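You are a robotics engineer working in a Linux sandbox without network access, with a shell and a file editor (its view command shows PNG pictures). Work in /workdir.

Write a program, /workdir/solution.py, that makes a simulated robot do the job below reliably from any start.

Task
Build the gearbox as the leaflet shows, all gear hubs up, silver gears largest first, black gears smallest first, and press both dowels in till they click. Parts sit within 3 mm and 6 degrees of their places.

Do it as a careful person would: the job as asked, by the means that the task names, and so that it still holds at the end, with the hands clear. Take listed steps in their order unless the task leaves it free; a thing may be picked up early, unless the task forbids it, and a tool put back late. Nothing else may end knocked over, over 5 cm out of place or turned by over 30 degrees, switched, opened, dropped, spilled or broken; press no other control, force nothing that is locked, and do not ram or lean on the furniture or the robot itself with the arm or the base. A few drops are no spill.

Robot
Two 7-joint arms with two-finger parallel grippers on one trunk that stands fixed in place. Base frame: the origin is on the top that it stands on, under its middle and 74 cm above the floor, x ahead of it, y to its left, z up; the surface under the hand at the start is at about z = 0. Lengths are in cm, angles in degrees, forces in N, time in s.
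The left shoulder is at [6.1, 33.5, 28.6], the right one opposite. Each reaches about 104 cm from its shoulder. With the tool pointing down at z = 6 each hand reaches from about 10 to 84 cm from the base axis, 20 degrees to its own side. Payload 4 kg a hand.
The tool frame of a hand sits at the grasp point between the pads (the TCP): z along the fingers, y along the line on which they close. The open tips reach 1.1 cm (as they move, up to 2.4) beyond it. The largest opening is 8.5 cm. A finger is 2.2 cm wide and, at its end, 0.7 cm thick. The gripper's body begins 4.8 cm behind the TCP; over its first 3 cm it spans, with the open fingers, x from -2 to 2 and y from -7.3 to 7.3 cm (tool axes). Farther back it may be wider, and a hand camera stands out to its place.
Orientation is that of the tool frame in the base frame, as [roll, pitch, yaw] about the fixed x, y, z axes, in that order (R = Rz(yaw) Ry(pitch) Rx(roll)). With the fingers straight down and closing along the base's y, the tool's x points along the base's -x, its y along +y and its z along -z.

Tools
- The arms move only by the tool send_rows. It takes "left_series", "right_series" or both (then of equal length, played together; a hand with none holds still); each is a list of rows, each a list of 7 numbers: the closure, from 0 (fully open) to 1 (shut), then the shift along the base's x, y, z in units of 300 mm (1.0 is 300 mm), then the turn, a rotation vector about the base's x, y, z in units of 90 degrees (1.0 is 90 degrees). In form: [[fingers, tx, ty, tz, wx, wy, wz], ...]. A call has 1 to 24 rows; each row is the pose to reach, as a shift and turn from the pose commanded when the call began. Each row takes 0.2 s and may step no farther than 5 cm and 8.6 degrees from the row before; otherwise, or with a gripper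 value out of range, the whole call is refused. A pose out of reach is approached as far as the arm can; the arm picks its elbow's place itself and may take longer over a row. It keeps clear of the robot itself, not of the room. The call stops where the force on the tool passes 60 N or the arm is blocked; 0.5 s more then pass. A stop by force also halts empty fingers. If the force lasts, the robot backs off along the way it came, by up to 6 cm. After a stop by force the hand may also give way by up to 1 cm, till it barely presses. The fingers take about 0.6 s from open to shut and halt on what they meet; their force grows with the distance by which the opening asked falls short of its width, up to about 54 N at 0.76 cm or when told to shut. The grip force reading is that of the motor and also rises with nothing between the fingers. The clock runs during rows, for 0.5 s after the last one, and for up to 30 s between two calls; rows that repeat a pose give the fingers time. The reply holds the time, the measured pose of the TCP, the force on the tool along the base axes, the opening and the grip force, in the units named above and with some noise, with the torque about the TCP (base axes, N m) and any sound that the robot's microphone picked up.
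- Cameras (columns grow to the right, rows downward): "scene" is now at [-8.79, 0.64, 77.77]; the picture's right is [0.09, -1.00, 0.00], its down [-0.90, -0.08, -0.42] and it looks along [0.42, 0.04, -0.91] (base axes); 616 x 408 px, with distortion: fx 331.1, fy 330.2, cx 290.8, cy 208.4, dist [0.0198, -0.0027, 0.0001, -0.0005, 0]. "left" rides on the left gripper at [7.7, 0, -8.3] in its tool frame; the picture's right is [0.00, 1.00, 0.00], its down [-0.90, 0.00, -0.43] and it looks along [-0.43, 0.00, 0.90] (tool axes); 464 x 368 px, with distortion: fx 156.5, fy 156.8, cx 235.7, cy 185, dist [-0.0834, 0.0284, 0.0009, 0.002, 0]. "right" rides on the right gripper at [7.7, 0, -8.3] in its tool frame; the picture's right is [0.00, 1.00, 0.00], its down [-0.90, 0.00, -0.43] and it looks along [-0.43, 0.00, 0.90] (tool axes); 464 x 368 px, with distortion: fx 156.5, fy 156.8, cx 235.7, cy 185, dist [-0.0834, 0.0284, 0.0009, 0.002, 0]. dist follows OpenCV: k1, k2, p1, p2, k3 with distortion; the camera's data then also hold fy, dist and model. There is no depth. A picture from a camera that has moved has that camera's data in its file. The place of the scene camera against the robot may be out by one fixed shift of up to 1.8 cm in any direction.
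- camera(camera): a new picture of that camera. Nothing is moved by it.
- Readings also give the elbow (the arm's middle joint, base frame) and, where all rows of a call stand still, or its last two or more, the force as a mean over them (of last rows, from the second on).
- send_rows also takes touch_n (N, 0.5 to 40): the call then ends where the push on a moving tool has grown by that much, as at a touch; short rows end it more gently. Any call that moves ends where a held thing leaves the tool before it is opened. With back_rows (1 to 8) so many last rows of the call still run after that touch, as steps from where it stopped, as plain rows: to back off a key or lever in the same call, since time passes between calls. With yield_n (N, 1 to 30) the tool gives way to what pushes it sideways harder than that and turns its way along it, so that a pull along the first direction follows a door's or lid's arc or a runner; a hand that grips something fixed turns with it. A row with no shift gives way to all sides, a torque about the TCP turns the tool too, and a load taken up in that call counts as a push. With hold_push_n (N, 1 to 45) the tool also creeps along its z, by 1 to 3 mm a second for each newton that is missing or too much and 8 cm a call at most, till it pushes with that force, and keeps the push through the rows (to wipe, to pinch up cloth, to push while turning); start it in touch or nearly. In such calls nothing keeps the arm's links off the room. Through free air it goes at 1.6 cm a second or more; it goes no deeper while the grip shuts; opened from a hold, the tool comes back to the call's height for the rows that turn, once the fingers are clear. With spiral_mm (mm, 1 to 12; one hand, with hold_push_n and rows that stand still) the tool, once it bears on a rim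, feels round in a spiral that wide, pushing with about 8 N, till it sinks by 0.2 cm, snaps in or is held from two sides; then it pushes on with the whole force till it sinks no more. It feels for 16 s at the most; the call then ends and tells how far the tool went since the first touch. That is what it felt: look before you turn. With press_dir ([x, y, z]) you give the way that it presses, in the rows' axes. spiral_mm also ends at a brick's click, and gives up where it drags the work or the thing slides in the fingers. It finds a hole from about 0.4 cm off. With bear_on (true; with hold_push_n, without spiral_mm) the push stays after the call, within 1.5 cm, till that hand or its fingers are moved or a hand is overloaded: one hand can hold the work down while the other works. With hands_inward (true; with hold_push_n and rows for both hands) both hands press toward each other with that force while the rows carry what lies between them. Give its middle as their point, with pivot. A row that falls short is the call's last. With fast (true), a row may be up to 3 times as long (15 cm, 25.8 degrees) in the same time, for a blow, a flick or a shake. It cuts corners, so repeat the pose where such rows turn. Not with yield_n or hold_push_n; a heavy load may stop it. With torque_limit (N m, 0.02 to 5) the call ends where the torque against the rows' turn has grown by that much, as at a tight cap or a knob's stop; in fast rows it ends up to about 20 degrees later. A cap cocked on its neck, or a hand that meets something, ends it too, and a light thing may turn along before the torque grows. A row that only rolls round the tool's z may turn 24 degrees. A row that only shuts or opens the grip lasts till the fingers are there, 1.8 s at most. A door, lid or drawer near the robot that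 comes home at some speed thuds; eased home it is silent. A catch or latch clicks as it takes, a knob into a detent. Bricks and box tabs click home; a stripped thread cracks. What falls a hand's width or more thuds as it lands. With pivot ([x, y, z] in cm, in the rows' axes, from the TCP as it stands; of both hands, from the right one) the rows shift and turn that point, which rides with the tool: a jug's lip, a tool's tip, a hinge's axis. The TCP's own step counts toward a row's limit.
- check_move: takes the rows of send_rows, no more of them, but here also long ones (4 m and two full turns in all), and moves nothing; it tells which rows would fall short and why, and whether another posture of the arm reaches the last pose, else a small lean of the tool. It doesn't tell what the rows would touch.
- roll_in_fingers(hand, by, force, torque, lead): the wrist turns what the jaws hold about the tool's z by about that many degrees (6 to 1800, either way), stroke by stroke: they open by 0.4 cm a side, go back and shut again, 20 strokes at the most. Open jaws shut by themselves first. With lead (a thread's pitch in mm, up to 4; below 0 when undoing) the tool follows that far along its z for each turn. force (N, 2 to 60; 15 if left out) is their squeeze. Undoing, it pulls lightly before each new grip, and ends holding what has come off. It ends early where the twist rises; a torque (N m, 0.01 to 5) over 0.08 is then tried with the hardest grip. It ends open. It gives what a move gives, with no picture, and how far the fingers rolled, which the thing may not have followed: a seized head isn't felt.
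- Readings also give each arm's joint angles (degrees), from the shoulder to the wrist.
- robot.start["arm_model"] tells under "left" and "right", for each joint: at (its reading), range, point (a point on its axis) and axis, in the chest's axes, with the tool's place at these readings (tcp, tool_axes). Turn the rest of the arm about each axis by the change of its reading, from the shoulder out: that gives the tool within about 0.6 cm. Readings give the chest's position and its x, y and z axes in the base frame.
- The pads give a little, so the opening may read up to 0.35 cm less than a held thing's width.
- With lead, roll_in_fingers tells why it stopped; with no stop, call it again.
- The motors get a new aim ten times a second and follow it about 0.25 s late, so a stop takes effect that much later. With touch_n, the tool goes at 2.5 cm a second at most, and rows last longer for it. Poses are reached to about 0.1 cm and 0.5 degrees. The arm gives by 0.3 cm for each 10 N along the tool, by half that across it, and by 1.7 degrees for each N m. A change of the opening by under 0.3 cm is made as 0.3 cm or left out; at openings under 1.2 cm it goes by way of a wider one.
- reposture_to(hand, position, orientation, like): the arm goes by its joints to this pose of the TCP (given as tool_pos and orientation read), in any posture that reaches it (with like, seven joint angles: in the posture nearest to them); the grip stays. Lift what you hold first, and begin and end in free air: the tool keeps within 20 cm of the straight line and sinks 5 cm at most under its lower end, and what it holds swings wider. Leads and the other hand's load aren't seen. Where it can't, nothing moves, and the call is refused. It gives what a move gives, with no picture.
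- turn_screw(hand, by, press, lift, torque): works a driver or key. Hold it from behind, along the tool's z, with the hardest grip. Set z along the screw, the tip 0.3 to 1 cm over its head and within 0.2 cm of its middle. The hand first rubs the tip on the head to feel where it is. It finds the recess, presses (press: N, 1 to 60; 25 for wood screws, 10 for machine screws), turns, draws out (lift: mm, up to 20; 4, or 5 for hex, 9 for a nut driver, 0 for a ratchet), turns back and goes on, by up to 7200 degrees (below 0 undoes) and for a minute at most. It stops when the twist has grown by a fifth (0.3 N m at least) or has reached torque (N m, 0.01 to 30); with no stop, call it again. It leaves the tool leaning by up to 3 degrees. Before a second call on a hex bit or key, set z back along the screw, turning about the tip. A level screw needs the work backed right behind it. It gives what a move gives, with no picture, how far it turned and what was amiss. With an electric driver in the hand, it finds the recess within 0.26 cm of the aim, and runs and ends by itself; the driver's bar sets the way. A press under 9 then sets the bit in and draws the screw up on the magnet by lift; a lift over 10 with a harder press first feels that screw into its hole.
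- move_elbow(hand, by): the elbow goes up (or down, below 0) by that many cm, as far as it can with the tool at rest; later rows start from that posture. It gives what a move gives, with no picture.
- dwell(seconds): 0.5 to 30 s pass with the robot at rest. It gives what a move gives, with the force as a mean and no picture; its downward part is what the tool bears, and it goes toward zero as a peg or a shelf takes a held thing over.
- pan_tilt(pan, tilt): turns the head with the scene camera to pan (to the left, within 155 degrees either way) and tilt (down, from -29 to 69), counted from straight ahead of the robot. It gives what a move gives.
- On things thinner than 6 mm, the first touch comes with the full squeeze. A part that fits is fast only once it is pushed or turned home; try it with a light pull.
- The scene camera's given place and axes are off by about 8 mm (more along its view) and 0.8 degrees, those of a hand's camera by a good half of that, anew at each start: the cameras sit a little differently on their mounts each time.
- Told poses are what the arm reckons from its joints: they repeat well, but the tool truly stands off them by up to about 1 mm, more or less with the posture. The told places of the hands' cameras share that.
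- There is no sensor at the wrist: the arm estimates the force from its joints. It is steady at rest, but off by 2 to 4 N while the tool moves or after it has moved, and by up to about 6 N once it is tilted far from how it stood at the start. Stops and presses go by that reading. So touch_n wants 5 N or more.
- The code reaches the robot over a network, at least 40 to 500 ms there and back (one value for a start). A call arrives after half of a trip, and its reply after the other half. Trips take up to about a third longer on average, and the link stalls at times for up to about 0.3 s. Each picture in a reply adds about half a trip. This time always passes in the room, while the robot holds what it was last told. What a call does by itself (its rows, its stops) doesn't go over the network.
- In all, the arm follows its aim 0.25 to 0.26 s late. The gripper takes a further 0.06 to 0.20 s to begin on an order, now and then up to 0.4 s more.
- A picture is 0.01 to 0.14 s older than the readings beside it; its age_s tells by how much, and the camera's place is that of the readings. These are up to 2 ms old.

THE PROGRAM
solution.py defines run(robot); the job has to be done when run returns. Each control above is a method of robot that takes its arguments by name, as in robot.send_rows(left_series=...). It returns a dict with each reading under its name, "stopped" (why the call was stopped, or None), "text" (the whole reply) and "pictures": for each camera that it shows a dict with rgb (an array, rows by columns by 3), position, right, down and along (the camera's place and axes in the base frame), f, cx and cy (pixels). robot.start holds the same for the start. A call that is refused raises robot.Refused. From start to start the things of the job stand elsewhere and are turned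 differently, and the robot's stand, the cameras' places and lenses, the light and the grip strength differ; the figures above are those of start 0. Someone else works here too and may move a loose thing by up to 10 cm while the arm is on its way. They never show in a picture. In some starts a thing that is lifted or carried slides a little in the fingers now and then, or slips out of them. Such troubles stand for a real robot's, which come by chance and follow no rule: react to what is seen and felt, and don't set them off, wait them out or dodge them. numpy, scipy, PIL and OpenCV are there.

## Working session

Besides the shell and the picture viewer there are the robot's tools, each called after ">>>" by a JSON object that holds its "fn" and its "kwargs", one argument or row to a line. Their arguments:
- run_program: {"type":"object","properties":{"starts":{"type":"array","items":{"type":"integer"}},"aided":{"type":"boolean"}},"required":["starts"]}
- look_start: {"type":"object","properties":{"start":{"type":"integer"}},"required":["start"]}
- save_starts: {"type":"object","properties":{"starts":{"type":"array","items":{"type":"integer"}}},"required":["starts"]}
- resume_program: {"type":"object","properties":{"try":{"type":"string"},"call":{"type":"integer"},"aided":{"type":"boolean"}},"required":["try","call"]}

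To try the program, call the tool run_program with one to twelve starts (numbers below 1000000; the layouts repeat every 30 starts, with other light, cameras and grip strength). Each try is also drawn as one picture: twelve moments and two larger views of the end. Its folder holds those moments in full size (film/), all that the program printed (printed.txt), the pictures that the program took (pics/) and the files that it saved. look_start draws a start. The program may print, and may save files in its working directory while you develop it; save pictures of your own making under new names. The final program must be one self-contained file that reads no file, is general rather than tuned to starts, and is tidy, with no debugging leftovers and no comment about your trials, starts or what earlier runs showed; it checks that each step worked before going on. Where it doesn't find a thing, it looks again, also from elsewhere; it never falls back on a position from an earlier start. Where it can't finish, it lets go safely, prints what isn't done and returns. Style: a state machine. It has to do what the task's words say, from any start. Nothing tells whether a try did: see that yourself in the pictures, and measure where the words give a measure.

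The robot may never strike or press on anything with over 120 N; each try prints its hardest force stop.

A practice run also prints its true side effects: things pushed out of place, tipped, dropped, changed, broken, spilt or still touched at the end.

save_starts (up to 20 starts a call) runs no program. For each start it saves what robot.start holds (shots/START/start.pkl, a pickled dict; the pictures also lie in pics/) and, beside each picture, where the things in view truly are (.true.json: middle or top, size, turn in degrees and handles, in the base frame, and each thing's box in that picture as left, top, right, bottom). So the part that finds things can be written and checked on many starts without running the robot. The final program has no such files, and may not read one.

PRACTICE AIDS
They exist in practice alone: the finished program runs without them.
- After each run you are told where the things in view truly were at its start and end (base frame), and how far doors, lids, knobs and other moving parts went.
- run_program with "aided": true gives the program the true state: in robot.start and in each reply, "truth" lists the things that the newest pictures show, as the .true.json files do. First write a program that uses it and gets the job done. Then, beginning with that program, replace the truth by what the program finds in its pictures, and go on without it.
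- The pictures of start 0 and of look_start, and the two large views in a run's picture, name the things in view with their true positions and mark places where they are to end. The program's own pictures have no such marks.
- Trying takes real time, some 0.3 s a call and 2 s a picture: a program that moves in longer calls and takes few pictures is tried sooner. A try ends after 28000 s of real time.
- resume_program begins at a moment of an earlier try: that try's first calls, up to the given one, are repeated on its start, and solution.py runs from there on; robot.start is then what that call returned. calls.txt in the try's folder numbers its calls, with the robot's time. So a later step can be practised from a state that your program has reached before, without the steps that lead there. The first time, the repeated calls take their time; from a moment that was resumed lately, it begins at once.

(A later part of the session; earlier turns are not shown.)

```bash
cd /workdir; cat src/c_view.py
```

```text
# ---------------------------------------------------------------- pictures

MAT = np.array([0.27, 0.37, 0.29])      # the green mat's colour; every picture is balanced on it
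MOUNT = np.array([7.7, 0, -8.3])        # about where a hand's camera rides, in the tool's axes


class View:
    """A hand camera's picture, with what is needed to look up points of the room in it."""

    def __init__(self, picture, pose, gap, correction):
        left, _, right = np.linalg.svd(np.array([picture["right"], picture["down"], picture["along"]], float).T)
        self.told = placed(MOUNT, pose), left @ right
        self.focal = np.array([picture["f"], picture["fy"]], float)
        self.middle = np.array([picture["cx"], picture["cy"]], float)
        self.dist = picture["dist"]
        self.pose, self.gap = pose, gap
        self.rgb = cv2.GaussianBlur(np.asarray(picture["rgb"], np.float32) / 255, (0, 0), 0.6)
        self.grey = self.rgb.mean(2)
        green = (np.log(self.rgb + 0.03) @ (-1, 2, -1) > 0.27) & (self.grey > 0.12)
        mat = np.median(self.rgb[green], 0) if green.sum() > 500 else MAT
        self.colour = (self.rgb * MAT / mat).astype(np.float32)
        tone = np.log((self.colour + 0.03) / (MAT + 0.03)).astype(np.float32)
        shade = tone.mean(2) - cv2.blur(cv2.morphologyEx(tone.mean(2), cv2.MORPH_CLOSE, np.ones((21, 21))), (5, 5))
        self.oddness = np.maximum(np.linalg.norm(tone[..., 1:2] - tone[..., ::2], axis=-1) / 0.36, -1.5 * shade - 0.25)
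        self.features = self.colour + 2 * (self.colour - self.colour.mean(2, keepdims=True))
        self.correct(correction)

    def correct(self, correction):
        """Moves the camera on its mount by a shift and a turn in its own axes."""
        position, axes = self.told
        self.position, self.axes = position + axes @ correction[:3], axes @ turn(correction[3:])

    def project(self, points):
        local = (np.asarray(points, float) - self.position) @ self.axes
        depth = np.maximum(local[..., 2], 1e-3)
        x, y = np.clip(local[..., 0] / depth, -3, 3), np.clip(local[..., 1] / depth, -3, 3)
        k1, k2, p1, p2, k3 = self.dist
        r2 = x * x + y * y
        radial = 1 + r2 * (k1 + r2 * (k2 + r2 * k3))
        bent = np.stack([x * radial + 2 * p1 * x * y + p2 * (r2 + 2 * x * x),
                         y * radial + 2 * p2 * x * y + p1 * (r2 + 2 * y * y)], -1)
        return bent * self.focal + self.middle

    def sample(self, image, pixels):
        flat = np.asarray(pixels, np.float32).reshape(-1, 2)
        padded = np.resize(flat, (-(-len(flat) // 256), 256, 2))
        values = cv2.remap(image, padded, None, cv2.INTER_LINEAR, borderMode=cv2.BORDER_REPLICATE)
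        return values.reshape(-1, *image.shape[2:])[:len(flat)].reshape(pixels.shape[:-1] + image.shape[2:])

    def in_picture(self, pixels):
        rows, columns = self.grey.shape
        return ((pixels > 3) & (pixels < (columns - 4, rows - 4))).all(-1)

    def beside_hand(self, points):
        """Which points show in the part of the picture that the gripper never covers."""
        pixels = self.project(points)
        x, y = np.moveaxis((pixels - self.middle) / self.focal, -1, 0)
        return self.in_picture(pixels) & (y < 0.1 + 0.45 * np.maximum(np.abs(x) - 0.45 - self.gap / 25, 0))

    def behind_hand(self, points):
        """Which points the gripper hides, or are out of the picture."""
        position, axes = self.pose
        start, eye = (points - position) @ axes, (self.position - position) @ axes
        hidden = ~self.in_picture(self.project(points))
        for corners, half_width in hand_prisms(self.gap):
            sides = np.roll(corners, -1, 0) - corners
            normals = unit(np.c_[np.zeros(len(sides)), sides[:, 1], -sides[:, 0]])
            limits = (normals[:, 1:] * corners).sum(1)
            normals, limits = np.r_[normals, [[1, 0, 0], [-1, 0, 0]]], np.r_[limits, half_width, half_width] + 0.12
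            room, rate = limits - start @ normals.T, (eye - start) @ normals.T
            crossing = room / np.where(np.abs(rate) < 1e-9, 1e-9, rate)
            enters, leaves = np.where(rate < 0, crossing, 0).max(-1), np.where(rate >= 0, crossing, 1).min(-1)
            hidden |= np.maximum(enters, 0) < np.minimum(leaves, 1)
        return hidden

    def cm_per_pixel(self, point):
        return float((point - self.position) @ self.axes[:, 2]) / self.focal[0]


def find_case(view):
    """The case's frame, from the bright rim and the dark rings of its seats, and how well they match."""
    scale, reach = 4, 22
    ground = lattice(np.arange(-5, 75, 1 / scale), np.arange(-50, 50, 1 / scale), [RIM_Z]).reshape(80 * scale, -1, 3)
    image = np.log(view.sample(view.grey, view.project(ground)) + 0.05)
    ridges = np.clip(image - cv2.GaussianBlur(image, (0, 0), 2.5), -0.25, 0.25) * view.beside_hand(ground)
    best = (-1.0, None)
    for yaw in np.arange(-60, 60, 1.5):
        def cell(points):
            return np.round(((np.array(points) @ rot_z(yaw)[:2, :2].T)[..., ::-1] + reach) * scale * 16).astype(np.int32)
        drawing = np.zeros((2 * reach * scale,) * 2, np.uint8)
        cv2.polylines(drawing, [cell(RIM)], True, 255, 1, cv2.LINE_AA, 4)
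        for middle, darker, brighter in MARKS:
            radius = brighter + 0.3 if brighter > darker else (brighter + darker) / 2
            cv2.circle(drawing, cell(middle[:2]).tolist(), round(radius * scale * 16), 255, 1, cv2.LINE_AA, 4)
        drawing = cv2.GaussianBlur(drawing.astype(np.float32), (0, 0), 0.8)
        drawing -= cv2.GaussianBlur(drawing, (0, 0), 2.5)
        match = cv2.matchTemplate(ridges.astype(np.float32), drawing / drawing.clip(0).sum(), cv2.TM_CCORR)
        _, score, _, (column, row) = cv2.minMaxLoc(match)
        if score > best[0]:
            best = score, Frame(at_height(ground[row, column] + reach, 0), yaw)
    return best


def mark_contrast(view, mark, middles):
    """How clearly the picture shows this mark of the case at each of the middles."""
    _, darker, brighter = mark
    step = 0.8 * view.cm_per_pixel(middles[0])
    rings = np.stack([circle(r) for r in (darker - step, darker + step, brighter + step, max(brighter - step, 0))])
    grey = view.sample(view.grey, view.project(middles[:, None, None] + rings))
    rise = np.concatenate([grey[:, 0] - grey[:, 1], grey[:, 2] - grey[:, 3]], 1)
    return (rise / np.sqrt(np.abs(rise) + 0.02)).mean(1)


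def sight_marks(view, case, reach=1.2):
    """Pairs of a mark's place on the case and its pixel, for the marks that the picture shows clearly."""
    marks = [mark for mark in MARKS if view.beside_hand(case.to_base(mark[0] + circle(mark[1]))).all()]
    shifts = lattice(*[np.arange(-reach, reach + 0.01, 0.1)] * 2, [0])
    total = sum(mark_contrast(view, mark, case.to_base(mark[0]) + shifts) for mark in marks)
    sights = []
    for mark in marks:
        middle = case.to_base(mark[0]) + shifts[np.argmax(total)]
        for step in (0.06, 0.012):
            middles = middle + lattice(*[np.arange(-6, 7) * step] * 2, [0])
            contrast = mark_contrast(view, mark, middles)
            middle = middles[np.argmax(contrast)]
        if contrast.max() > 0.1:
            sights.append((mark[0], view.project(middle)))
    return sights


def calibrate(views, case, correction):
    """Fits the case's frame and the camera's true seat on its mount; also gives the typical miss in pixels."""
    sights = [(view, *map(np.array, zip(*found))) for view in views if len(found := sight_marks(view, case)) > 3]
    if len(sights) < 3:
        return case, correction, math.inf

    def misses(x):
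        for view in views:
            view.correct(x[3:])
        frame = Frame(at_height(x, 0), x[2])
        return np.concatenate([(view.project(frame.to_base(places)) - pixels).ravel() for view, places, pixels in sights])

    x = least_squares(lambda x: np.r_[misses(x) / 0.4, x[3:] / 0.5], np.r_[case.origin[:2], case.yaw, correction],
                      loss="soft_l1").x
    return Frame(at_height(x, 0), x[2]), x[3:], float(np.median(np.abs(misses(x))))


def edge_match(view, pieces, width):
    """How strongly the colour changes across pieces of edge (..., piece, point, 3): 0 for none, up to 1."""
    pixels = view.project(pieces)
    along = unit(np.gradient(pixels, axis=-2))
    step = width * np.stack([along[..., 1], -along[..., 0]], -1)
    change = (view.sample(view.features, pixels + step) - view.sample(view.features, pixels - step)).mean(-2)
    strength = np.linalg.norm(change, axis=-1)
    return strength / (strength + 0.25)


def fit(part, views, freedoms, hidden=None):
    """The part shifted and turned till its edges lie on those in the pictures, and how well they then match.

    Each freedom is a shift and a turn (six numbers): the most by which the part may be off in that way.
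    """
    freedoms, score = np.array(freedoms, float), 0.0
    pixel = min(view.cm_per_pixel(part.middle) for view in views)
    lever = math.hypot(part.kind.length / 2, part.kind.radius)
    spans = (np.linalg.norm(freedoms[:, :3], axis=1) + np.radians(np.linalg.norm(freedoms[:, 3:], axis=1)) * lever) / pixel
    most = {1: 40, 2: 14, 3: 6}.get(len(freedoms), 2)
    while True:
        counts = np.clip(np.ceil(spans), 3 if most > 2 else 2, most)
        moves = lattice(*[np.arange(-n, n + 1) / n for n in counts]) @ freedoms
        rotations, total, count = turn(moves[:, 3:]), 0, 0
        for view in views:
            pieces = part.edges(view.position)
            pieces = pieces[~view.behind_hand(pieces).any(1)]
            if hidden is not None:
                pieces = pieces[~hidden(pieces, view.position).any(1)]
            if len(pieces):
                moved = (pieces - part.middle).reshape(-1, 3) @ rotations.transpose(0, 2, 1) + part.middle + moves[:, None, :3]
                width = max(1.0, 0.7 * (spans / counts).max())
                total += edge_match(view, moved.reshape(len(moves), *pieces.shape), width).sum(1)
                count += len(pieces)
        if count < 5:
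            return part, 0.0
        best = np.argmax(total)
        part, score = part.moved(moves[best, :3], rotations[best]), float(total[best] / count)
        if (spans / counts).max() < 0.2:
            return part, score
        shrink = np.minimum(1.3 / counts, 0.6)
        freedoms, spans = freedoms * shrink[:, None], spans * shrink


def slide(direction, by):
    return np.r_[np.array(direction) * by, 0, 0, 0]


def swivel(axis, by):
    return np.r_[0, 0, 0, np.array(axis) * by]


def on_table(by):
    return [slide((1, 0, 0), by), slide((0, 1, 0), by)]


def out_of_place(part, view):
    """Whether the holding hand's picture shows the part clearly off the place where it should be."""
    closing = view.pose[1][:, 1]
    aside = np.cross(closing, unit(part.middle - view.position))
    swinging = part.kind.form == "shaft"
    near = fit(part, [view], [slide(aside, 0.2)] + [swivel(closing, 1)] * swinging)[1]
    far = fit(part, [view], [slide(aside, 1.2)] + [swivel(closing, 12)] * swinging)[1]
    return far > near + 0.03


def gauge(part, view):
    """A held shaft's true place, from the holding hand's picture while its foot touches the table."""
    closing = view.pose[1][:, 1]
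    along = np.cross(UP, closing)
    return fit(part.moved(-UP * part.foot[2]), [view], [slide(along, 1.5), swivel(closing, 14)])[0]
```

```bash
cd /workdir; cat src/e_room.py
```

```text
# ---------------------------------------------------------------- the table

CELL, CORNER = 0.2, np.array([-12.0, -80.0])
GRID = lattice(CORNER[0] + CELL * np.arange(480), CORNER[1] + CELL * np.arange(800), [0]).reshape(480, 800, 3)
TALL = 27.0
# Brightness, red over green and green over blue (as logarithms, balanced on the mat), and how much these vary.
TINTS = {"silver": ((-0.7, 0.0, 0.07), (0.45, 0.06, 0.08)), "black": ((-1.65, -0.03, 0.05), (0.55, 0.07, 0.12)),
         "brass": ((-1.1, 0.25, 0.75), (0.4, 0.12, 0.2)), "orange": ((-0.95, 0.45, 0.24), (0.35, 0.16, 0.15))}
SIDE_TINT = np.array([-0.65, -0.03, 0.18])      # upright metal mirrors the mat


def cells(points):
    index = np.round((points[..., :2] - CORNER) / CELL).astype(int)
    return np.clip(index[..., 0], 0, GRID.shape[0] - 1), np.clip(index[..., 1], 0, GRID.shape[1] - 1)


def footprint(frame, outline):
    corners = frame.to_base([(x, y, 0) for x, y, *_ in outline])
    drawn = np.round((corners[:, :2] - CORNER)[:, ::-1] / CELL * 16).astype(np.int32)
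    return cv2.fillPoly(np.zeros(GRID.shape[:2], np.uint8), [drawn], 1, shift=4)


def disc(radius):
    reach = np.arange(-round(radius / CELL), round(radius / CELL) + 1) * CELL
    return (np.hypot(*np.meshgrid(reach, reach)) < radius + CELL / 2).astype(np.uint8)


def rectangle(length, width):
    return [(x * length / 2, y * width / 2) for x, y in ((-1, -1), (1, -1), (1, 1), (-1, 1))]


def section(views, z):
    """For each cell at this height, how unlike the mat it looks in the picture where it looks most like it."""
    least = np.full(GRID.shape[:2], 9, np.float32)
    for view in views:
        near = np.linalg.norm(GRID + UP * z - view.position, axis=-1) < 48
        points = GRID[near] + UP * z
        oddness = view.sample(view.oddness, view.project(points))
        least[near] = np.minimum(least[near], np.where(view.beside_hand(points), oddness, 9))
    return least


def find_rack(views):
    """The wooden rack's frame, or None."""
    solid = cv2.resize((section(views, RACK_SIZE[2]) > 0.4).astype(np.float32), None, fx=0.5, fy=0.5,
                       interpolation=cv2.INTER_AREA)
    around = lattice(*[np.arange(-32, 33) * 2 * CELL] * 2, [0]).reshape(65, 65, 3)
    best = (0.6, None)
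    for yaw in range(0, 180, 2):
        outside = (np.abs(around @ rot_z(yaw))[..., :2] - np.array(RACK_SIZE[:2]) / 2).max(-1)
        inner, outer = (-1.2 < outside) & (outside < 0), (0 < outside) & (outside < 1.2)
        match = cv2.matchTemplate(solid, (inner / inner.sum() - outer / outer.sum()).astype(np.float32), cv2.TM_CCORR)
        _, score, _, (column, row) = cv2.minMaxLoc(match)
        if score > best[0]:
            best = score, Frame(GRID[2 * (row + 32), 2 * (column + 32)] + (CELL / 2, CELL / 2, 0), yaw)
    return best[1]


def face_points(part, eye):
    """Points on the part at which the eye sees its own colour."""
    kind = part.kind
    if kind.is_rod:
        return np.array([part.at(height) for height in np.linspace(0.2, 0.95, 12) * kind.length])
    radii = (0.95, max(kind.radius - 0.5, 1.1))
    face = np.concatenate([circle(radius, 1.0 * ((eye - part.middle) @ part.axis > 0)) for radius in radii])
    return part.foot + face @ np.array([*part.across(UP), part.axis])


def off_colour(part, views):
    """How far the colour at the part's place is from that of its kind; 0 where it may well be that."""
    seen = [np.median(view.sample(view.colour, view.project(face_points(part, view.position))), 0) for view in views]
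    red, green, blue = tone = np.median(np.log(np.array(seen) + 0.02), 0)
    due, spread = TINTS[part.kind.colour]
    off = np.array([tone.mean(), red - green, green - blue]) - due - SIDE_TINT * part.kind.is_rod * part.axis[2] ** 2
    return float(np.linalg.norm(np.maximum(np.abs(off) - spread, 0) / (0.6, 0.15, 0.15)))


def mat_showing(part, views):
    """The share of the part's place at which some picture shows the bare mat."""
    points = face_points(part, part.middle + 50 * UP)
    return float(np.any([(view.sample(view.oddness, view.project(points)) < 0.27) & ~view.behind_hand(points)
                         for view in views], 0).mean())


def freedoms_of(part, by):
    """The ways in which a part at rest may be off its guessed place."""
    on_end = abs(part.axis[2]) > 0.9
    return on_table(by) + ([] if on_end else [swivel(UP, 40 / part.kind.length + 2)])


def nearest_views(views, point, count=3):
    showing = [view for view in views if view.beside_hand(point)]
    return sorted(showing, key=lambda view: np.linalg.norm(view.position - point))[:count]


class Room:
    """What stands where on the table, as a survey has shown it and as the work has changed it since."""

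    def __init__(self, views, case, fitted):
        self.views, self.case, self.fitted = views, case, fitted
        self.rack = find_rack(views)
        self.oddness = section(views, 1.0)
        known = cv2.dilate(footprint(case, PLATE), disc(0.4))
        if self.rack:
            known |= footprint(self.rack, rectangle(RACK_SIZE[0] + 0.8, RACK_SIZE[1] + 0.8))
        solid = (self.oddness > 0.27).astype(np.uint8) & ~known
        bulky = cv2.morphologyEx(solid, cv2.MORPH_OPEN, np.ones((25, 25), np.uint8))
        tall = cv2.morphologyEx(solid & (section(views, 8.0) > 0.27), cv2.MORPH_OPEN, disc(1.2))
        bulky = cv2.dilate(bulky, disc(0.4)) | cv2.dilate(tall & cv2.dilate(bulky, disc(7)), disc(1.0))
        self.small = cv2.morphologyEx(solid & ~bulky, cv2.MORPH_OPEN, np.ones((2, 2), np.uint8))
        self.fixed = self.fixed_heights(bulky)
        self.loose = []

    def fixed_heights(self, bulky):
        case, local = self.case, self.case.to_local(GRID)
        beyond = (bulky > 0) & (local[..., 0] > 10) & (np.abs(local[..., 1]) < 58)
        leaflet = beyond & beyond[GRID[:, 0, 0] < case.origin[0] + 30].any(0) & (np.abs(local[..., 1] - 4) < 32)
        heights = np.where(beyond, TALL, 4.0 * bulky)
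        heights[leaflet] = np.minimum(1.8 * CELL * np.cumsum(leaflet, 0), TALL)[leaflet]
        rim = footprint(case, RIM)
        layers = [(footprint(case, PLATE), PLATE_Z), (rim, SEAT_Z), (cv2.morphologyEx(rim, cv2.MORPH_GRADIENT, disc(0.25)), RIM_Z),
                  (rim & (np.abs(local[..., 1] - 7.2) < 0.3), RIM_Z)]
        layers += [(footprint(case, circle(0.68) + (*middle, 0)), z) for places, z in ((BOLTS, 1.4), (LUGS, RIM_Z))
                   for middle in places]
        layers += [(footprint(case, circle(1.04) + (*PLACES[name], 0)), BOSS_Z) for name in ("near boss", "far boss")]
        layers += [(footprint(Frame(np.array([6.0, y, 0]), 0), circle(4.8)), TALL) for y in (-33, 33)]
        layers.append((footprint(Frame(np.array([-3.0, 0, 0]), 0), rectangle(14, 7)), TALL))
        if self.rack:
            layers.append((footprint(self.rack, rectangle(*RACK_SIZE[:2])), RACK_SIZE[2]))
        for mask, z in layers:
            heights = np.maximum(heights, mask * z)
        return heights.astype(np.float32)

    def guesses(self, kinds):
        """For each thing that may be a part, the ways in which a kind could be resting there and how ill its size fits."""
        rings, rods = ([kind for kind in kinds if kind.is_rod == rod] for rod in (False, True))
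        rest = cv2.morphologyEx(self.small, cv2.MORPH_CLOSE, disc(0.2))
        for outline in cv2.findContours(rest, cv2.RETR_EXTERNAL, cv2.CHAIN_APPROX_SIMPLE)[0]:
            cv2.fillPoly(rest, [outline], 1)
        while True:
            _, radius, _, (column, row) = cv2.minMaxLoc(cv2.distanceTransform(rest, cv2.DIST_L2, 0) * CELL)
            if radius < 1.15:
                break
            cv2.circle(rest, (column, row), round((radius + 0.35) / CELL), 0, -1)
            yield [(standing(kind, GRID[row, column]), 0.3 * max(abs(radius - 0.1 - kind.radius) - 0.1, 0))
                   for kind in rings if abs(kind.radius - radius) < 0.8]
        count, labels = cv2.connectedComponents(cv2.morphologyEx(rest, cv2.MORPH_OPEN, np.ones((2, 2), np.uint8)))
        for points in (GRID[labels == label] for label in range(1, count)):
            if len(points) * CELL ** 2 < 0.4:
                continue
            along = np.linalg.svd(points - points.mean(0), full_matrices=False)[2][0]
            reach = (points - points.mean(0)) @ along
            middle, length = points.mean(0) + along * (reach.min() + reach.max()) / 2, np.ptp(reach)
            turns = {"shaft": (0, 180), "dowel": (0, 30, 60, 90, 120, 150)}
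            yield ([(lying(kind, middle, heading(along) + by), 0.02 * abs(kind.length - length))
                    for kind in rods if abs(kind.length - length) < 2.2 for by in turns[kind.form]]
                   + [(standing(kind, middle), 0.06 * (kind.form == "dowel") + 0.2 * (kind.length > 8)) for kind in rods if length < 3.2])
        if self.rack:
            for x in (-8, -3, 3, 8):
                yield [(standing(kind, self.rack.to_base((x, 0, 0.7))), 0.0) for kind in rods if kind.form == "shaft"]

    def judge(self, guess):
        """The guess fitted to the pictures, and how badly it matches them."""
        views = nearest_views(self.views, guess.middle)
        if not views:
            return guess, math.inf
        part, score = fit(guess, views, freedoms_of(guess, 0.8))
        views = nearest_views(self.views, guess.middle, 5)
        sunk = (self.fixed[cells(part.middle + circle(0.35))] > part.middle[2] + 0.1).mean()
        return part, 0.22 * off_colour(part, views[:4]) + 0.4 * mat_showing(part, views) + 0.3 * sunk - score

    def find_parts(self, kinds):
        """Decides which of the things seen is which part."""
        things = []
        for guesses in self.guesses({replace(kind, place="") for kind in kinds}):
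            best = {}
            for guess, misfit in guesses:
                part, cost = self.judge(guess)
                if cost + misfit < best.get(part.kind.name, (None, 0.0))[1]:
                    best[part.kind.name] = part, cost + misfit
            things += [best] * bool(best)
        likeliest = [min(thing.values(), key=lambda option: option[1]) for thing in things]
        things = [thing for thing, (part, cost) in zip(things, likeliest) if not any(
            less < cost and apart(part.middle, rival.middle) < rival.kind.radius + 0.3 for rival, less in likeliest)]
        costs = np.array([[thing.get(kind.name, (None, 0.0))[1] for thing in things] + [0.0] for kind in kinds])
        self.loose = [replace(things[j][kinds[i].name][0], kind=kinds[i])
                      for i, j in zip(*linear_sum_assignment(costs)) if costs[i, j] < -0.2]
        return things

    def part(self, kind):
        return next((part for part in self.loose if part.kind == kind), None)

    def uppermost(self, part):
        """The part itself, or the one that lies on it."""
        return next((other for other in self.loose if other.middle[2] > part.middle[2] + 0.7 and other.skin()[:, 2].min() > 0.5
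                     and apart(other.middle, part.middle) < part.kind.radius + 0.3), part)

    def confirm(self, part, view):
        """The part's exact place in a close picture, or None where it is not there."""
        seen, score = fit(part, [view], freedoms_of(part, 1.0))
        return seen if score > 0.15 else None

    def free_spots(self):
        """Places on the table with the most room around them."""
        room = cv2.distanceTransform((self.heights().bare == 0).astype(np.uint8), cv2.DIST_L2, 5) * CELL
        spots = lattice(range(22, 50, 3), range(-48, 49, 4), [0])
        return spots[np.argsort(-np.minimum(room[cells(spots)], 7) + 0.02 * np.abs(spots[:, 1]))[:16]]

    def seat(self, kind, case=None):
        """The part in its place in the case."""
        return Part(kind, (case or self.case).to_base((*PLACES[kind.place], kind.seated)), UP)

    def heights(self, without=(), also=np.zeros((0, 3))):
        """The heights of all things but the kinds named, and of some more points."""
        heights = self.fixed.copy()
        np.maximum.at(heights, cells(also), also[:, 2])
        for part in self.loose + [self.seat(kind) for kind in self.fitted]:
            if part.kind not in without:
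                skin = part.skin(0.18)
                np.maximum.at(heights, cells(skin), skin[:, 2])
        return Heights(heights)


class Heights:
    """How high things stand at each place, and so whether a hand is clear of them."""
    MARGINS = (0.2, 0.4, 0.8, 1.6)

    def __init__(self, heights):
        self.bare = heights
        self.grown = [cv2.dilate(heights, disc(margin)) for margin in self.MARGINS]

    def gaps(self, points, level):
        """How far each point could go straight down and still keep that level's margin."""
        below = self.grown[level][cells(points)]
        return points[..., 2] - below - (below > 0) * self.MARGINS[level] * 0.4

    def headroom(self, points, level=0):
        return float(self.gaps(points, level).min())

    def tightness(self, points):
        """0 with ample room, more the closer the points come to anything, and infinite where they touch."""
        crowded = [(self.gaps(points, level) < 0).sum() for level in range(4)]
        return math.inf if crowded[0] else float(np.sqrt(crowded[1:]) @ (0.6, 0.2, 0.05))
```

```bash
cd /workdir; cat src/d_arm.py src/f_plan.py
```

```text
# ---------------------------------------------------------------- arms

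class Mishap(Exception):
    """A step did not go as planned."""


class Dropped(Mishap):
    """The part has left the fingers."""


class Arm:
    """One arm with its gripper and camera. A pose is a pair of the grasp point and the tool's axes."""

    def __init__(self, robot, side):
        self.robot, self.side = robot, side
        self.sign = 1 if side == "left" else -1
        self.shoulder = np.array([6.1, 33.4 * self.sign, 28.6])
        self.correction = np.zeros(6)
        self.other = self.case = None
        self.closure = 0.0
        self.loaded = False
        self.read(robot.start)
        self.aim = self.pose

    def read(self, reply):
        def value(name):
            return reply[f"{self.side}_{name}"]
        self.position = np.array(value("tool_pos"), float)
        self.axes = Rotation.from_euler("xyz", value("orientation"), degrees=True).as_matrix()
        self.pose = self.position, self.axes
        self.force = np.array(value("ft_force"), float)
        self.gap = value("finger_gap")
        self.angles = value("joint angles")
        self.text = reply.get("text") or ""

    def look(self):
        return View(self.robot.camera(camera=self.side)["pictures"][self.side], self.pose, self.gap, self.correction)

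    def joints(self, pose):
        """The joint angles for a pose with the elbow on top, or None where it is out of reach."""
        upper, fore = 42.1, 31.4
        wrist = pose[0] - 30.95 * pose[1][:, 2] - self.shoulder
        bend = (wrist @ wrist - upper ** 2 - fore ** 2) / (2 * upper * fore)
        if abs(bend) > 1:
            return None
        elbow = math.acos(bend)
        lift = (math.atan2(math.hypot(wrist[0], wrist[1]), wrist[2])
                - math.atan2(fore * math.sin(elbow), upper + fore * bend))
        hand = (rot_z(heading(wrist)) @ rot_y(math.degrees(lift + elbow))).T @ pose[1] @ rot_z(180)
        return np.array([-self.sign * heading(wrist), math.degrees(lift), 0, math.degrees(elbow),
                         self.sign * heading(hand[:, 2]), math.degrees(math.acos(np.clip(hand[2, 2], -1, 1))),
                         self.sign * heading((-hand[2, 0], hand[2, 1]))])

    def strain(self, pose):
        """How near a pose is to the joints' ends: 0 at ease, 1 or more out of bounds."""
        angles = self.joints(pose)
        if angles is None:
            return math.inf
        return max(abs(angles[0]) / 150, abs(angles[3] - 84) / 57, abs(angles[4]) / 100, abs(angles[5] - 64) / 46,
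                   abs(angles[6]) / 145)

    def effort(self, *poses):
        """A cost for the most strained of the poses."""
        strain = max(map(self.strain, poses))
        return math.inf if strain >= 1 else 45 * max(strain - 0.78, 0) ** 2 + 0.5 * strain

    def follow(self, path, hold=1, **options):
        """Goes through the poses; True where a touch or a search ended the move."""
        path = list(path) + [path[-1]] * hold
        while path:
            (position, axes), rows, last = self.aim, [], np.zeros(6)
            while path and len(rows) < 24 and np.linalg.norm(last[3:]) < 150:
                row = np.r_[path[0][0] - position, Rotation.from_matrix(path[0][1] @ axes.T).as_rotvec(degrees=True)]
                steps = math.ceil(max(np.linalg.norm(row[:3] - last[:3]) / 4.5, np.linalg.norm(row[3:] - last[3:]) / 8.4))
                if steps > 1:
                    row = last + (row - last) / steps
                else:
                    path.pop(0)
                rows.append([self.closure, *map(float, row[:3] / 30), *map(float, row[3:] / 90)])
                last = row
            self.aim = position + last[:3], turn(last[3:]) @ axes
            if self.take_in(self.robot.send_rows(**{f"{self.side}_series": rows}, **options), feeling=bool(options)):
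                return True
        return False

    def take_in(self, reply, feeling):
        """Reads the reply to a move, and raises what went wrong in it."""
        self.read(reply)
        stopped, short = reply["stopped"], "out of reach" in self.text
        if short or stopped and "row's line" not in self.text:
            self.other.read(reply)
            self.aim, self.other.aim = self.pose, self.other.pose
        if self.loaded and (self.gap < 0.5 or "left the tool" in self.text):
            self.loaded = False
            raise Dropped("it slipped out of the fingers")
        if short or stopped and (not feeling or "its limit" in stopped):
            raise Mishap(f"the {self.side} arm stopped short: {stopped or 'out of reach'}")
        return bool(stopped)

    def go(self, pose, hold=1):
        self.follow([pose], hold)

    def shift(self, by, hold=1):
        self.go((self.aim[0] + by, self.aim[1]), hold)

    def rise_to(self, z):
        self.shift(UP * max(z - self.aim[0][2], 0))

    def settle(self, path):
        """Goes through poses to rest at the last one, in free air; a miss there means that the aim was misjudged."""
        self.follow(path, hold=3)
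        if np.linalg.norm(self.position - self.aim[0]) > 0.17:
            self.aim = self.position, self.aim[1]
            self.follow(path[-1:], hold=3)

    def feel(self, goal, touch):
        """Goes straight to a position; True where a touch of that force ended the move."""
        start, axes = self.aim
        if not self.follow([(goal, axes)], hold=2, touch_n=touch):
            return False
        way = unit(goal - start)
        self.aim = start + way * ((self.position - start) @ way), axes
        return True

    def feel_down(self, z, touch):
        return self.feel(at_height(self.aim[0], z), touch)

    def feel_round(self):
        """Searches in a spiral till what it holds sinks in."""
        self.follow([self.aim], hold=3, hold_push_n=10, spiral_mm=5, press_dir=[0, 0, -1])
        self.aim = self.pose

    def grip(self, gap):
        """Sets the opening; 0 is the hardest grip."""
        self.loaded = False
        self.closure = float(np.clip(1 - gap / WIDEST, 0, 1))
        self.go(self.aim, hold=2)

    def polar(self, pose):
        """A pose as its bearing and distance from the shoulder, its height, the hand's turn on that bearing and its lean."""
        position, axes = pose
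        bearing, yaw = heading(position - self.shoulder), heading((axes[1, 1], -axes[0, 1]))
        along = rot_z(-yaw) @ axes[:, 2]
        return np.array([bearing, apart(position, self.shoulder), position[2], wrap(yaw - bearing + 180),
                         heading((-along[2], along[0]))])

    def arc(self, start, end, bulge=0.0, fineness=1):
        """Poses from one to another that swing round the shoulder, so that the wrist never winds up."""
        a, b = self.polar(start), self.polar(end)
        d = b - a
        length = np.linalg.norm([math.radians(d[0]) * max(a[1], b[1]), abs(d[1]) + 2 * abs(bulge), d[2]])
        shares = np.linspace(0, 1, fineness * math.ceil(max(1, length / 3.5, math.hypot(d[0] + d[3], d[4]) / 7.5)) + 1)
        steps = a + np.outer(shares, d) + np.outer(np.sin(np.pi * shares), (0, bulge, 0, 0, 0))
        return [(at_height(self.shoulder + rot_z(bearing)[:, 0] * distance, z), facing(twist + bearing - 180, lean))
                for bearing, distance, z, twist, lean in steps]

    def reposture(self, pose):
        """Goes to a pose by the joints and puts the elbow on top."""
        orientation = Rotation.from_matrix(pose[1]).as_euler("xyz", degrees=True)
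        self.read(self.robot.reposture_to(hand=self.side, position=pose[0].tolist(), orientation=orientation.tolist(),
                                          like=self.joints(pose).tolist()))
        self.aim = self.pose

    def raise_elbow(self):
        if abs(self.angles[2]) > 35:
            self.read(self.robot.move_elbow(hand=self.side, by=20))

    def station(self, x, y, z, yaw, lean=0):
        """A pose given for the left arm, mirrored for the right one."""
        return np.array([x, y * self.sign, z], float), facing(yaw * self.sign, lean)


# ---------------------------------------------------------------- planning

YAWS = range(0, 360, 15)
LEANS = (0, 12, -12, 24, -24, 34, -34)


@dataclass
class Grip:
    """A way for an arm to hold a part: the part in the tool's axes, and its width between the fingers."""
    arm: Arm
    held: Part
    width: float

    @property
    def opening(self):
        return round(self.width + (1.4 if self.held.kind.is_rod else 1.0), 1)

    @property
    def lean(self):
        """The lean of the hand at which the part stands upright."""
        return heading((-self.held.axis[2], -self.held.axis[0]))

    @property
    def endwise(self):
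        return abs(self.held.axis[1]) > 0.5

    @property
    def hand(self):
        """Points on the hand with the fingers open and with them shut on the part."""
        return np.concatenate([hand_points(self.opening), hand_points(round(self.width, 1))])

    @property
    def laden(self):
        """Points on the shut hand and on the part in it."""
        return np.concatenate([hand_points(round(self.width, 1)), self.held.skin(0.7)])

    @property
    def part(self):
        return self.held.in_base(self.arm.pose)

    def pose(self, part, axes):
        """The hand's pose with these axes that brings what it holds to the given part's place."""
        return part.middle - axes @ self.held.middle, axes

    def hover(self, part, axes):
        """The pose from which the hand comes down on the part."""
        pose = self.pose(part, axes)
        return raised(pose, 1.6 + part.skin()[:, 2].max() - placed(self.hand, pose)[:, 2].min())


def pinches(part):
    """Where the fingertips can close on a part: the point, the width there, the yaws and leans that suit, and a cost."""
    kind, up = part.kind, part.axis * np.sign(part.axis[2] + 1e-6)
    yaws = YAWS if abs(part.axis[2]) > 0.97 else (heading(part.axis), heading(-part.axis))
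    if not kind.is_rod:
        yield part.at(0.5) - up * 0.38, 2 * kind.radius, yaws, LEANS, 0.0
        if kind.form == "gear" and part.axis[2] > 0.9:
            yield part.at(1.08), 2 * kind.discs[1][0], yaws, (0,), 4.0
    elif abs(part.axis[2]) > 0.7:
        top = part.middle + up * kind.length / 2
        yield top - up * (1.6 if kind.form == "shaft" else 0.9), 2 * kind.discs[-1][0], yaws, LEANS, 0.0
    elif kind.form == "shaft":
        yield part.at(max(kind.discs[1][1] + 1.45, 0.45 * kind.length)) - UP * 0.7, 2 * kind.discs[2][0], yaws, LEANS, 0.0
    else:
        yield part.at(0.05) - UP * 0.48, 2 * kind.radius, yaws, (0,), 0.0
        yield part.middle - UP * 0.48, 2 * kind.radius, yaws, LEANS, 0.0
        for aside in (-0.6, 0, 0.6):
            yield (part.middle - UP * 0.4 + aside * unit(np.cross(UP, part.axis)), kind.length,
                   np.add(yaws, 90), LEANS, 1.0 + abs(aside))


def pinching(arm, part, point, width, axes, sidelong=0.0):
    """The grip that has the fingertips at the point."""
    return Grip(arm, part.in_tool((point - axes @ (sidelong, 0, tip_reach(width)), axes)), width)


def grips(arm, part, heights):
    """Every way in which the arm can take the part where it is: the cost, the grip and the hand's axes."""
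    on_end = abs(part.axis[2]) > 0.7
    ways = [part] + [Part(part.kind, part.at(part.kind.length), -part.axis)] * (part.kind.form not in ("shaft", "gear"))
    for way in [max(ways, key=lambda way: way.axis[2])] if on_end else ways:
        for point, width, yaws, leans, cost in pinches(way):
            for yaw, lean in lattice(yaws, leans):
                axes = facing(yaw, lean)
                sidelong = 0.0 if part.kind.is_rod and on_end else float(np.clip(lean / 40, -0.5, 0.5))
                grip = pinching(arm, way, point, width, axes, sidelong)
                pose = grip.pose(way, axes)
                effort = arm.effort(pose, raised(pose, 6)) + 0.05 * max(-arm.sign * point[1], 0)
                if effort == math.inf:
                    continue
                hand = placed(grip.hand, pose)
                lift = max(0.0, 0.11 - heights.headroom(hand))
                if lift < 0.4:
                    grip.held = way.in_tool(raised(pose, lift))
                    yield cost + effort + abs(lean) / 15 + 4 * lift + heights.tightness(hand + UP * lift), grip, axes


def seating(grip, seat, heights):
    """The best way to bring the held part to its seat: the cost, the hand's axes, and how far short it has to stop."""
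    best, most = (math.inf, None, 0), {"gear": 2.0, "ring": 1.5, "bearing": 0.6}.get(seat.kind.form, 0.2)
    if grip.endwise or abs(grip.lean) > 45:
        return best
    for yaw in YAWS:
        pose = grip.pose(seat, facing(yaw, grip.lean))
        effort = grip.arm.effort(pose, raised(pose, 16 - seat.foot[2]))
        if effort < math.inf:
            hand = placed(grip.hand, pose)
            short = max(0.0, 0.01 - heights.headroom(hand))
            cost = effort + 0.5 * short + heights.tightness(hand + UP * short)
            if short < most and cost < best[0]:
                best = cost, pose[1], short
    return best


def pressing(arm, top, gap, heights):
    """The pose in which the fingertips, this far apart, bear on a point with the most room around the hand."""
    def cost(pose):
        turning = Rotation.from_matrix(pose[1] @ arm.axes.T).magnitude()
        return arm.effort(pose, raised(pose, 6)) + heights.tightness(placed(hand_points(gap), pose)) + 0.5 * turning

    return min(((top + UP * tip_reach(gap), facing(yaw)) for yaw in YAWS), key=cost)


def setting_down(grip, arms, spots, heights):
    """The pose that brings the held part to rest on one of the spots, where it can well be taken again."""
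    rests = (0, 90, -90) if grip.held.kind.is_rod else (0, 180)
    lean = 0 if grip.endwise else min((wrap(grip.lean - rest) for rest in rests), key=abs)
    options = []
    for spot in spots:
        for axes in (facing(yaw, lean) for yaw in YAWS):
            pose = spot - axes @ grip.held.middle, axes
            pose = raised(pose, -placed(grip.laden, pose)[:, 2].min())
            axis = axes @ grip.held.axis
            ends = [axis] + [-axis] * (grip.held.kind.form == "dowel") if abs(axis[2]) < 0.7 else [(-1, 0)]
            retaking = [(pose[0], facing(heading(end))) for end in ends]
            cost = grip.arm.effort(pose, raised(pose, 8)) + min(arm.effort(each) for arm in arms for each in retaking)
            if cost < math.inf:
                options.append((cost + 0.02 * apart(spot, grip.arm.position)
                                + heights.tightness(placed(grip.hand, raised(pose, 0.2))), pose))
    if not options:
        raise Mishap("there is no place to put it down")
    return min(options, key=lambda option: option[0])[1]


def can_hand_over(grip):
    """Whether the other hand can take the part from this grip and have it upright."""
    kind = grip.held.kind
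    if kind.is_rod:
        return not grip.endwise and abs(grip.lean - 90) < 22 and grip.held.at(kind.length)[0] < -2.1
    return kind.form == "gear" and abs(grip.lean) > 150


def meetings(grip, taker, heights):
    """Places for a handover, the best first: the cost, the giver's pose, the taker's grip and its axes."""
    giver, kind, found = grip.arm, grip.held.kind, []
    upright = standing(kind, (0, 0, 0))
    point, width, *_ = list(pinches(upright))[-1]
    taking = pinching(taker, upright, point, width, facing(0))
    tipped = 0 if kind.is_rod else 90
    lean = wrap(grip.lean - tipped)
    for x, y, z, aside in lattice(range(14, 43, 7), range(-24, 25, 8), (15, 19, 24), range(-60, 61, 15)):
        yaw = aside - 90 * giver.sign
        giving = np.array([x, y, z]) - facing(yaw, lean) @ grip.held.middle, facing(yaw, lean)
        cost = giver.effort(giving, backed(giving, 5))
        if cost < math.inf:
            part = grip.held.in_base(giving)
            cost += 0.15 * z + 3 * over_case(giver.case, part.middle, margin=4) + heights.tightness(placed(grip.hand, giving))
            for axes in (facing(yaw + by, tipped) for by in ((-90, 90) if kind.is_rod else (180,))):
                pose = taking.pose(part, axes)
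                total = cost + taker.effort(pose, backed(pose, 5)) + heights.tightness(placed(taking.hand, pose))
                found += [(total, giving, taking, axes)] * bool(total < math.inf)
    return sorted(found, key=lambda meeting: meeting[0])


def over_case(case, points, margin=0.5):
    local = case.to_local(points)[..., :2]
    return ((local > np.min(PLATE, 0) - margin) & (local < np.max(PLATE, 0) + margin)).all(-1)


def route(arm, start, goal, points, heights, loaded):
    """The best clear way between two poses, as its cost and its poses; a load is kept low, and beside the case."""
    best, ends = (math.inf, None), (start[0][2], goal[0][2])
    for bulge in (0, 6, -6, 12, -12):
        level_way = arm.arc(raised(start, -ends[0]), raised(goal, -ends[1]), bulge, fineness=3)
        swept = np.array([placed(points, pose) for pose in level_way])
        track = np.array([position for position, _ in level_way])
        length = np.linalg.norm(np.diff(track, axis=0), axis=1) @ (1 + 8 * loaded * over_case(arm.case, track[1:]))
        for level, caution in ((3, 0.0), (1, 3.0)):
            z = max(0.8 - heights.headroom(swept, level), min(ends) if loaded else min(max(ends), 20))
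            way = [raised(pose, z) for pose in level_way[::3]]
            cost = caution + 0.15 * (max(z - ends[0], 0) + max(z - ends[1], 0)) + 0.03 * length + arm.effort(*way[1:])
            if cost < best[0]:
                best = cost, way[:1] + way + way[-1:] + [goal]
    return best
```

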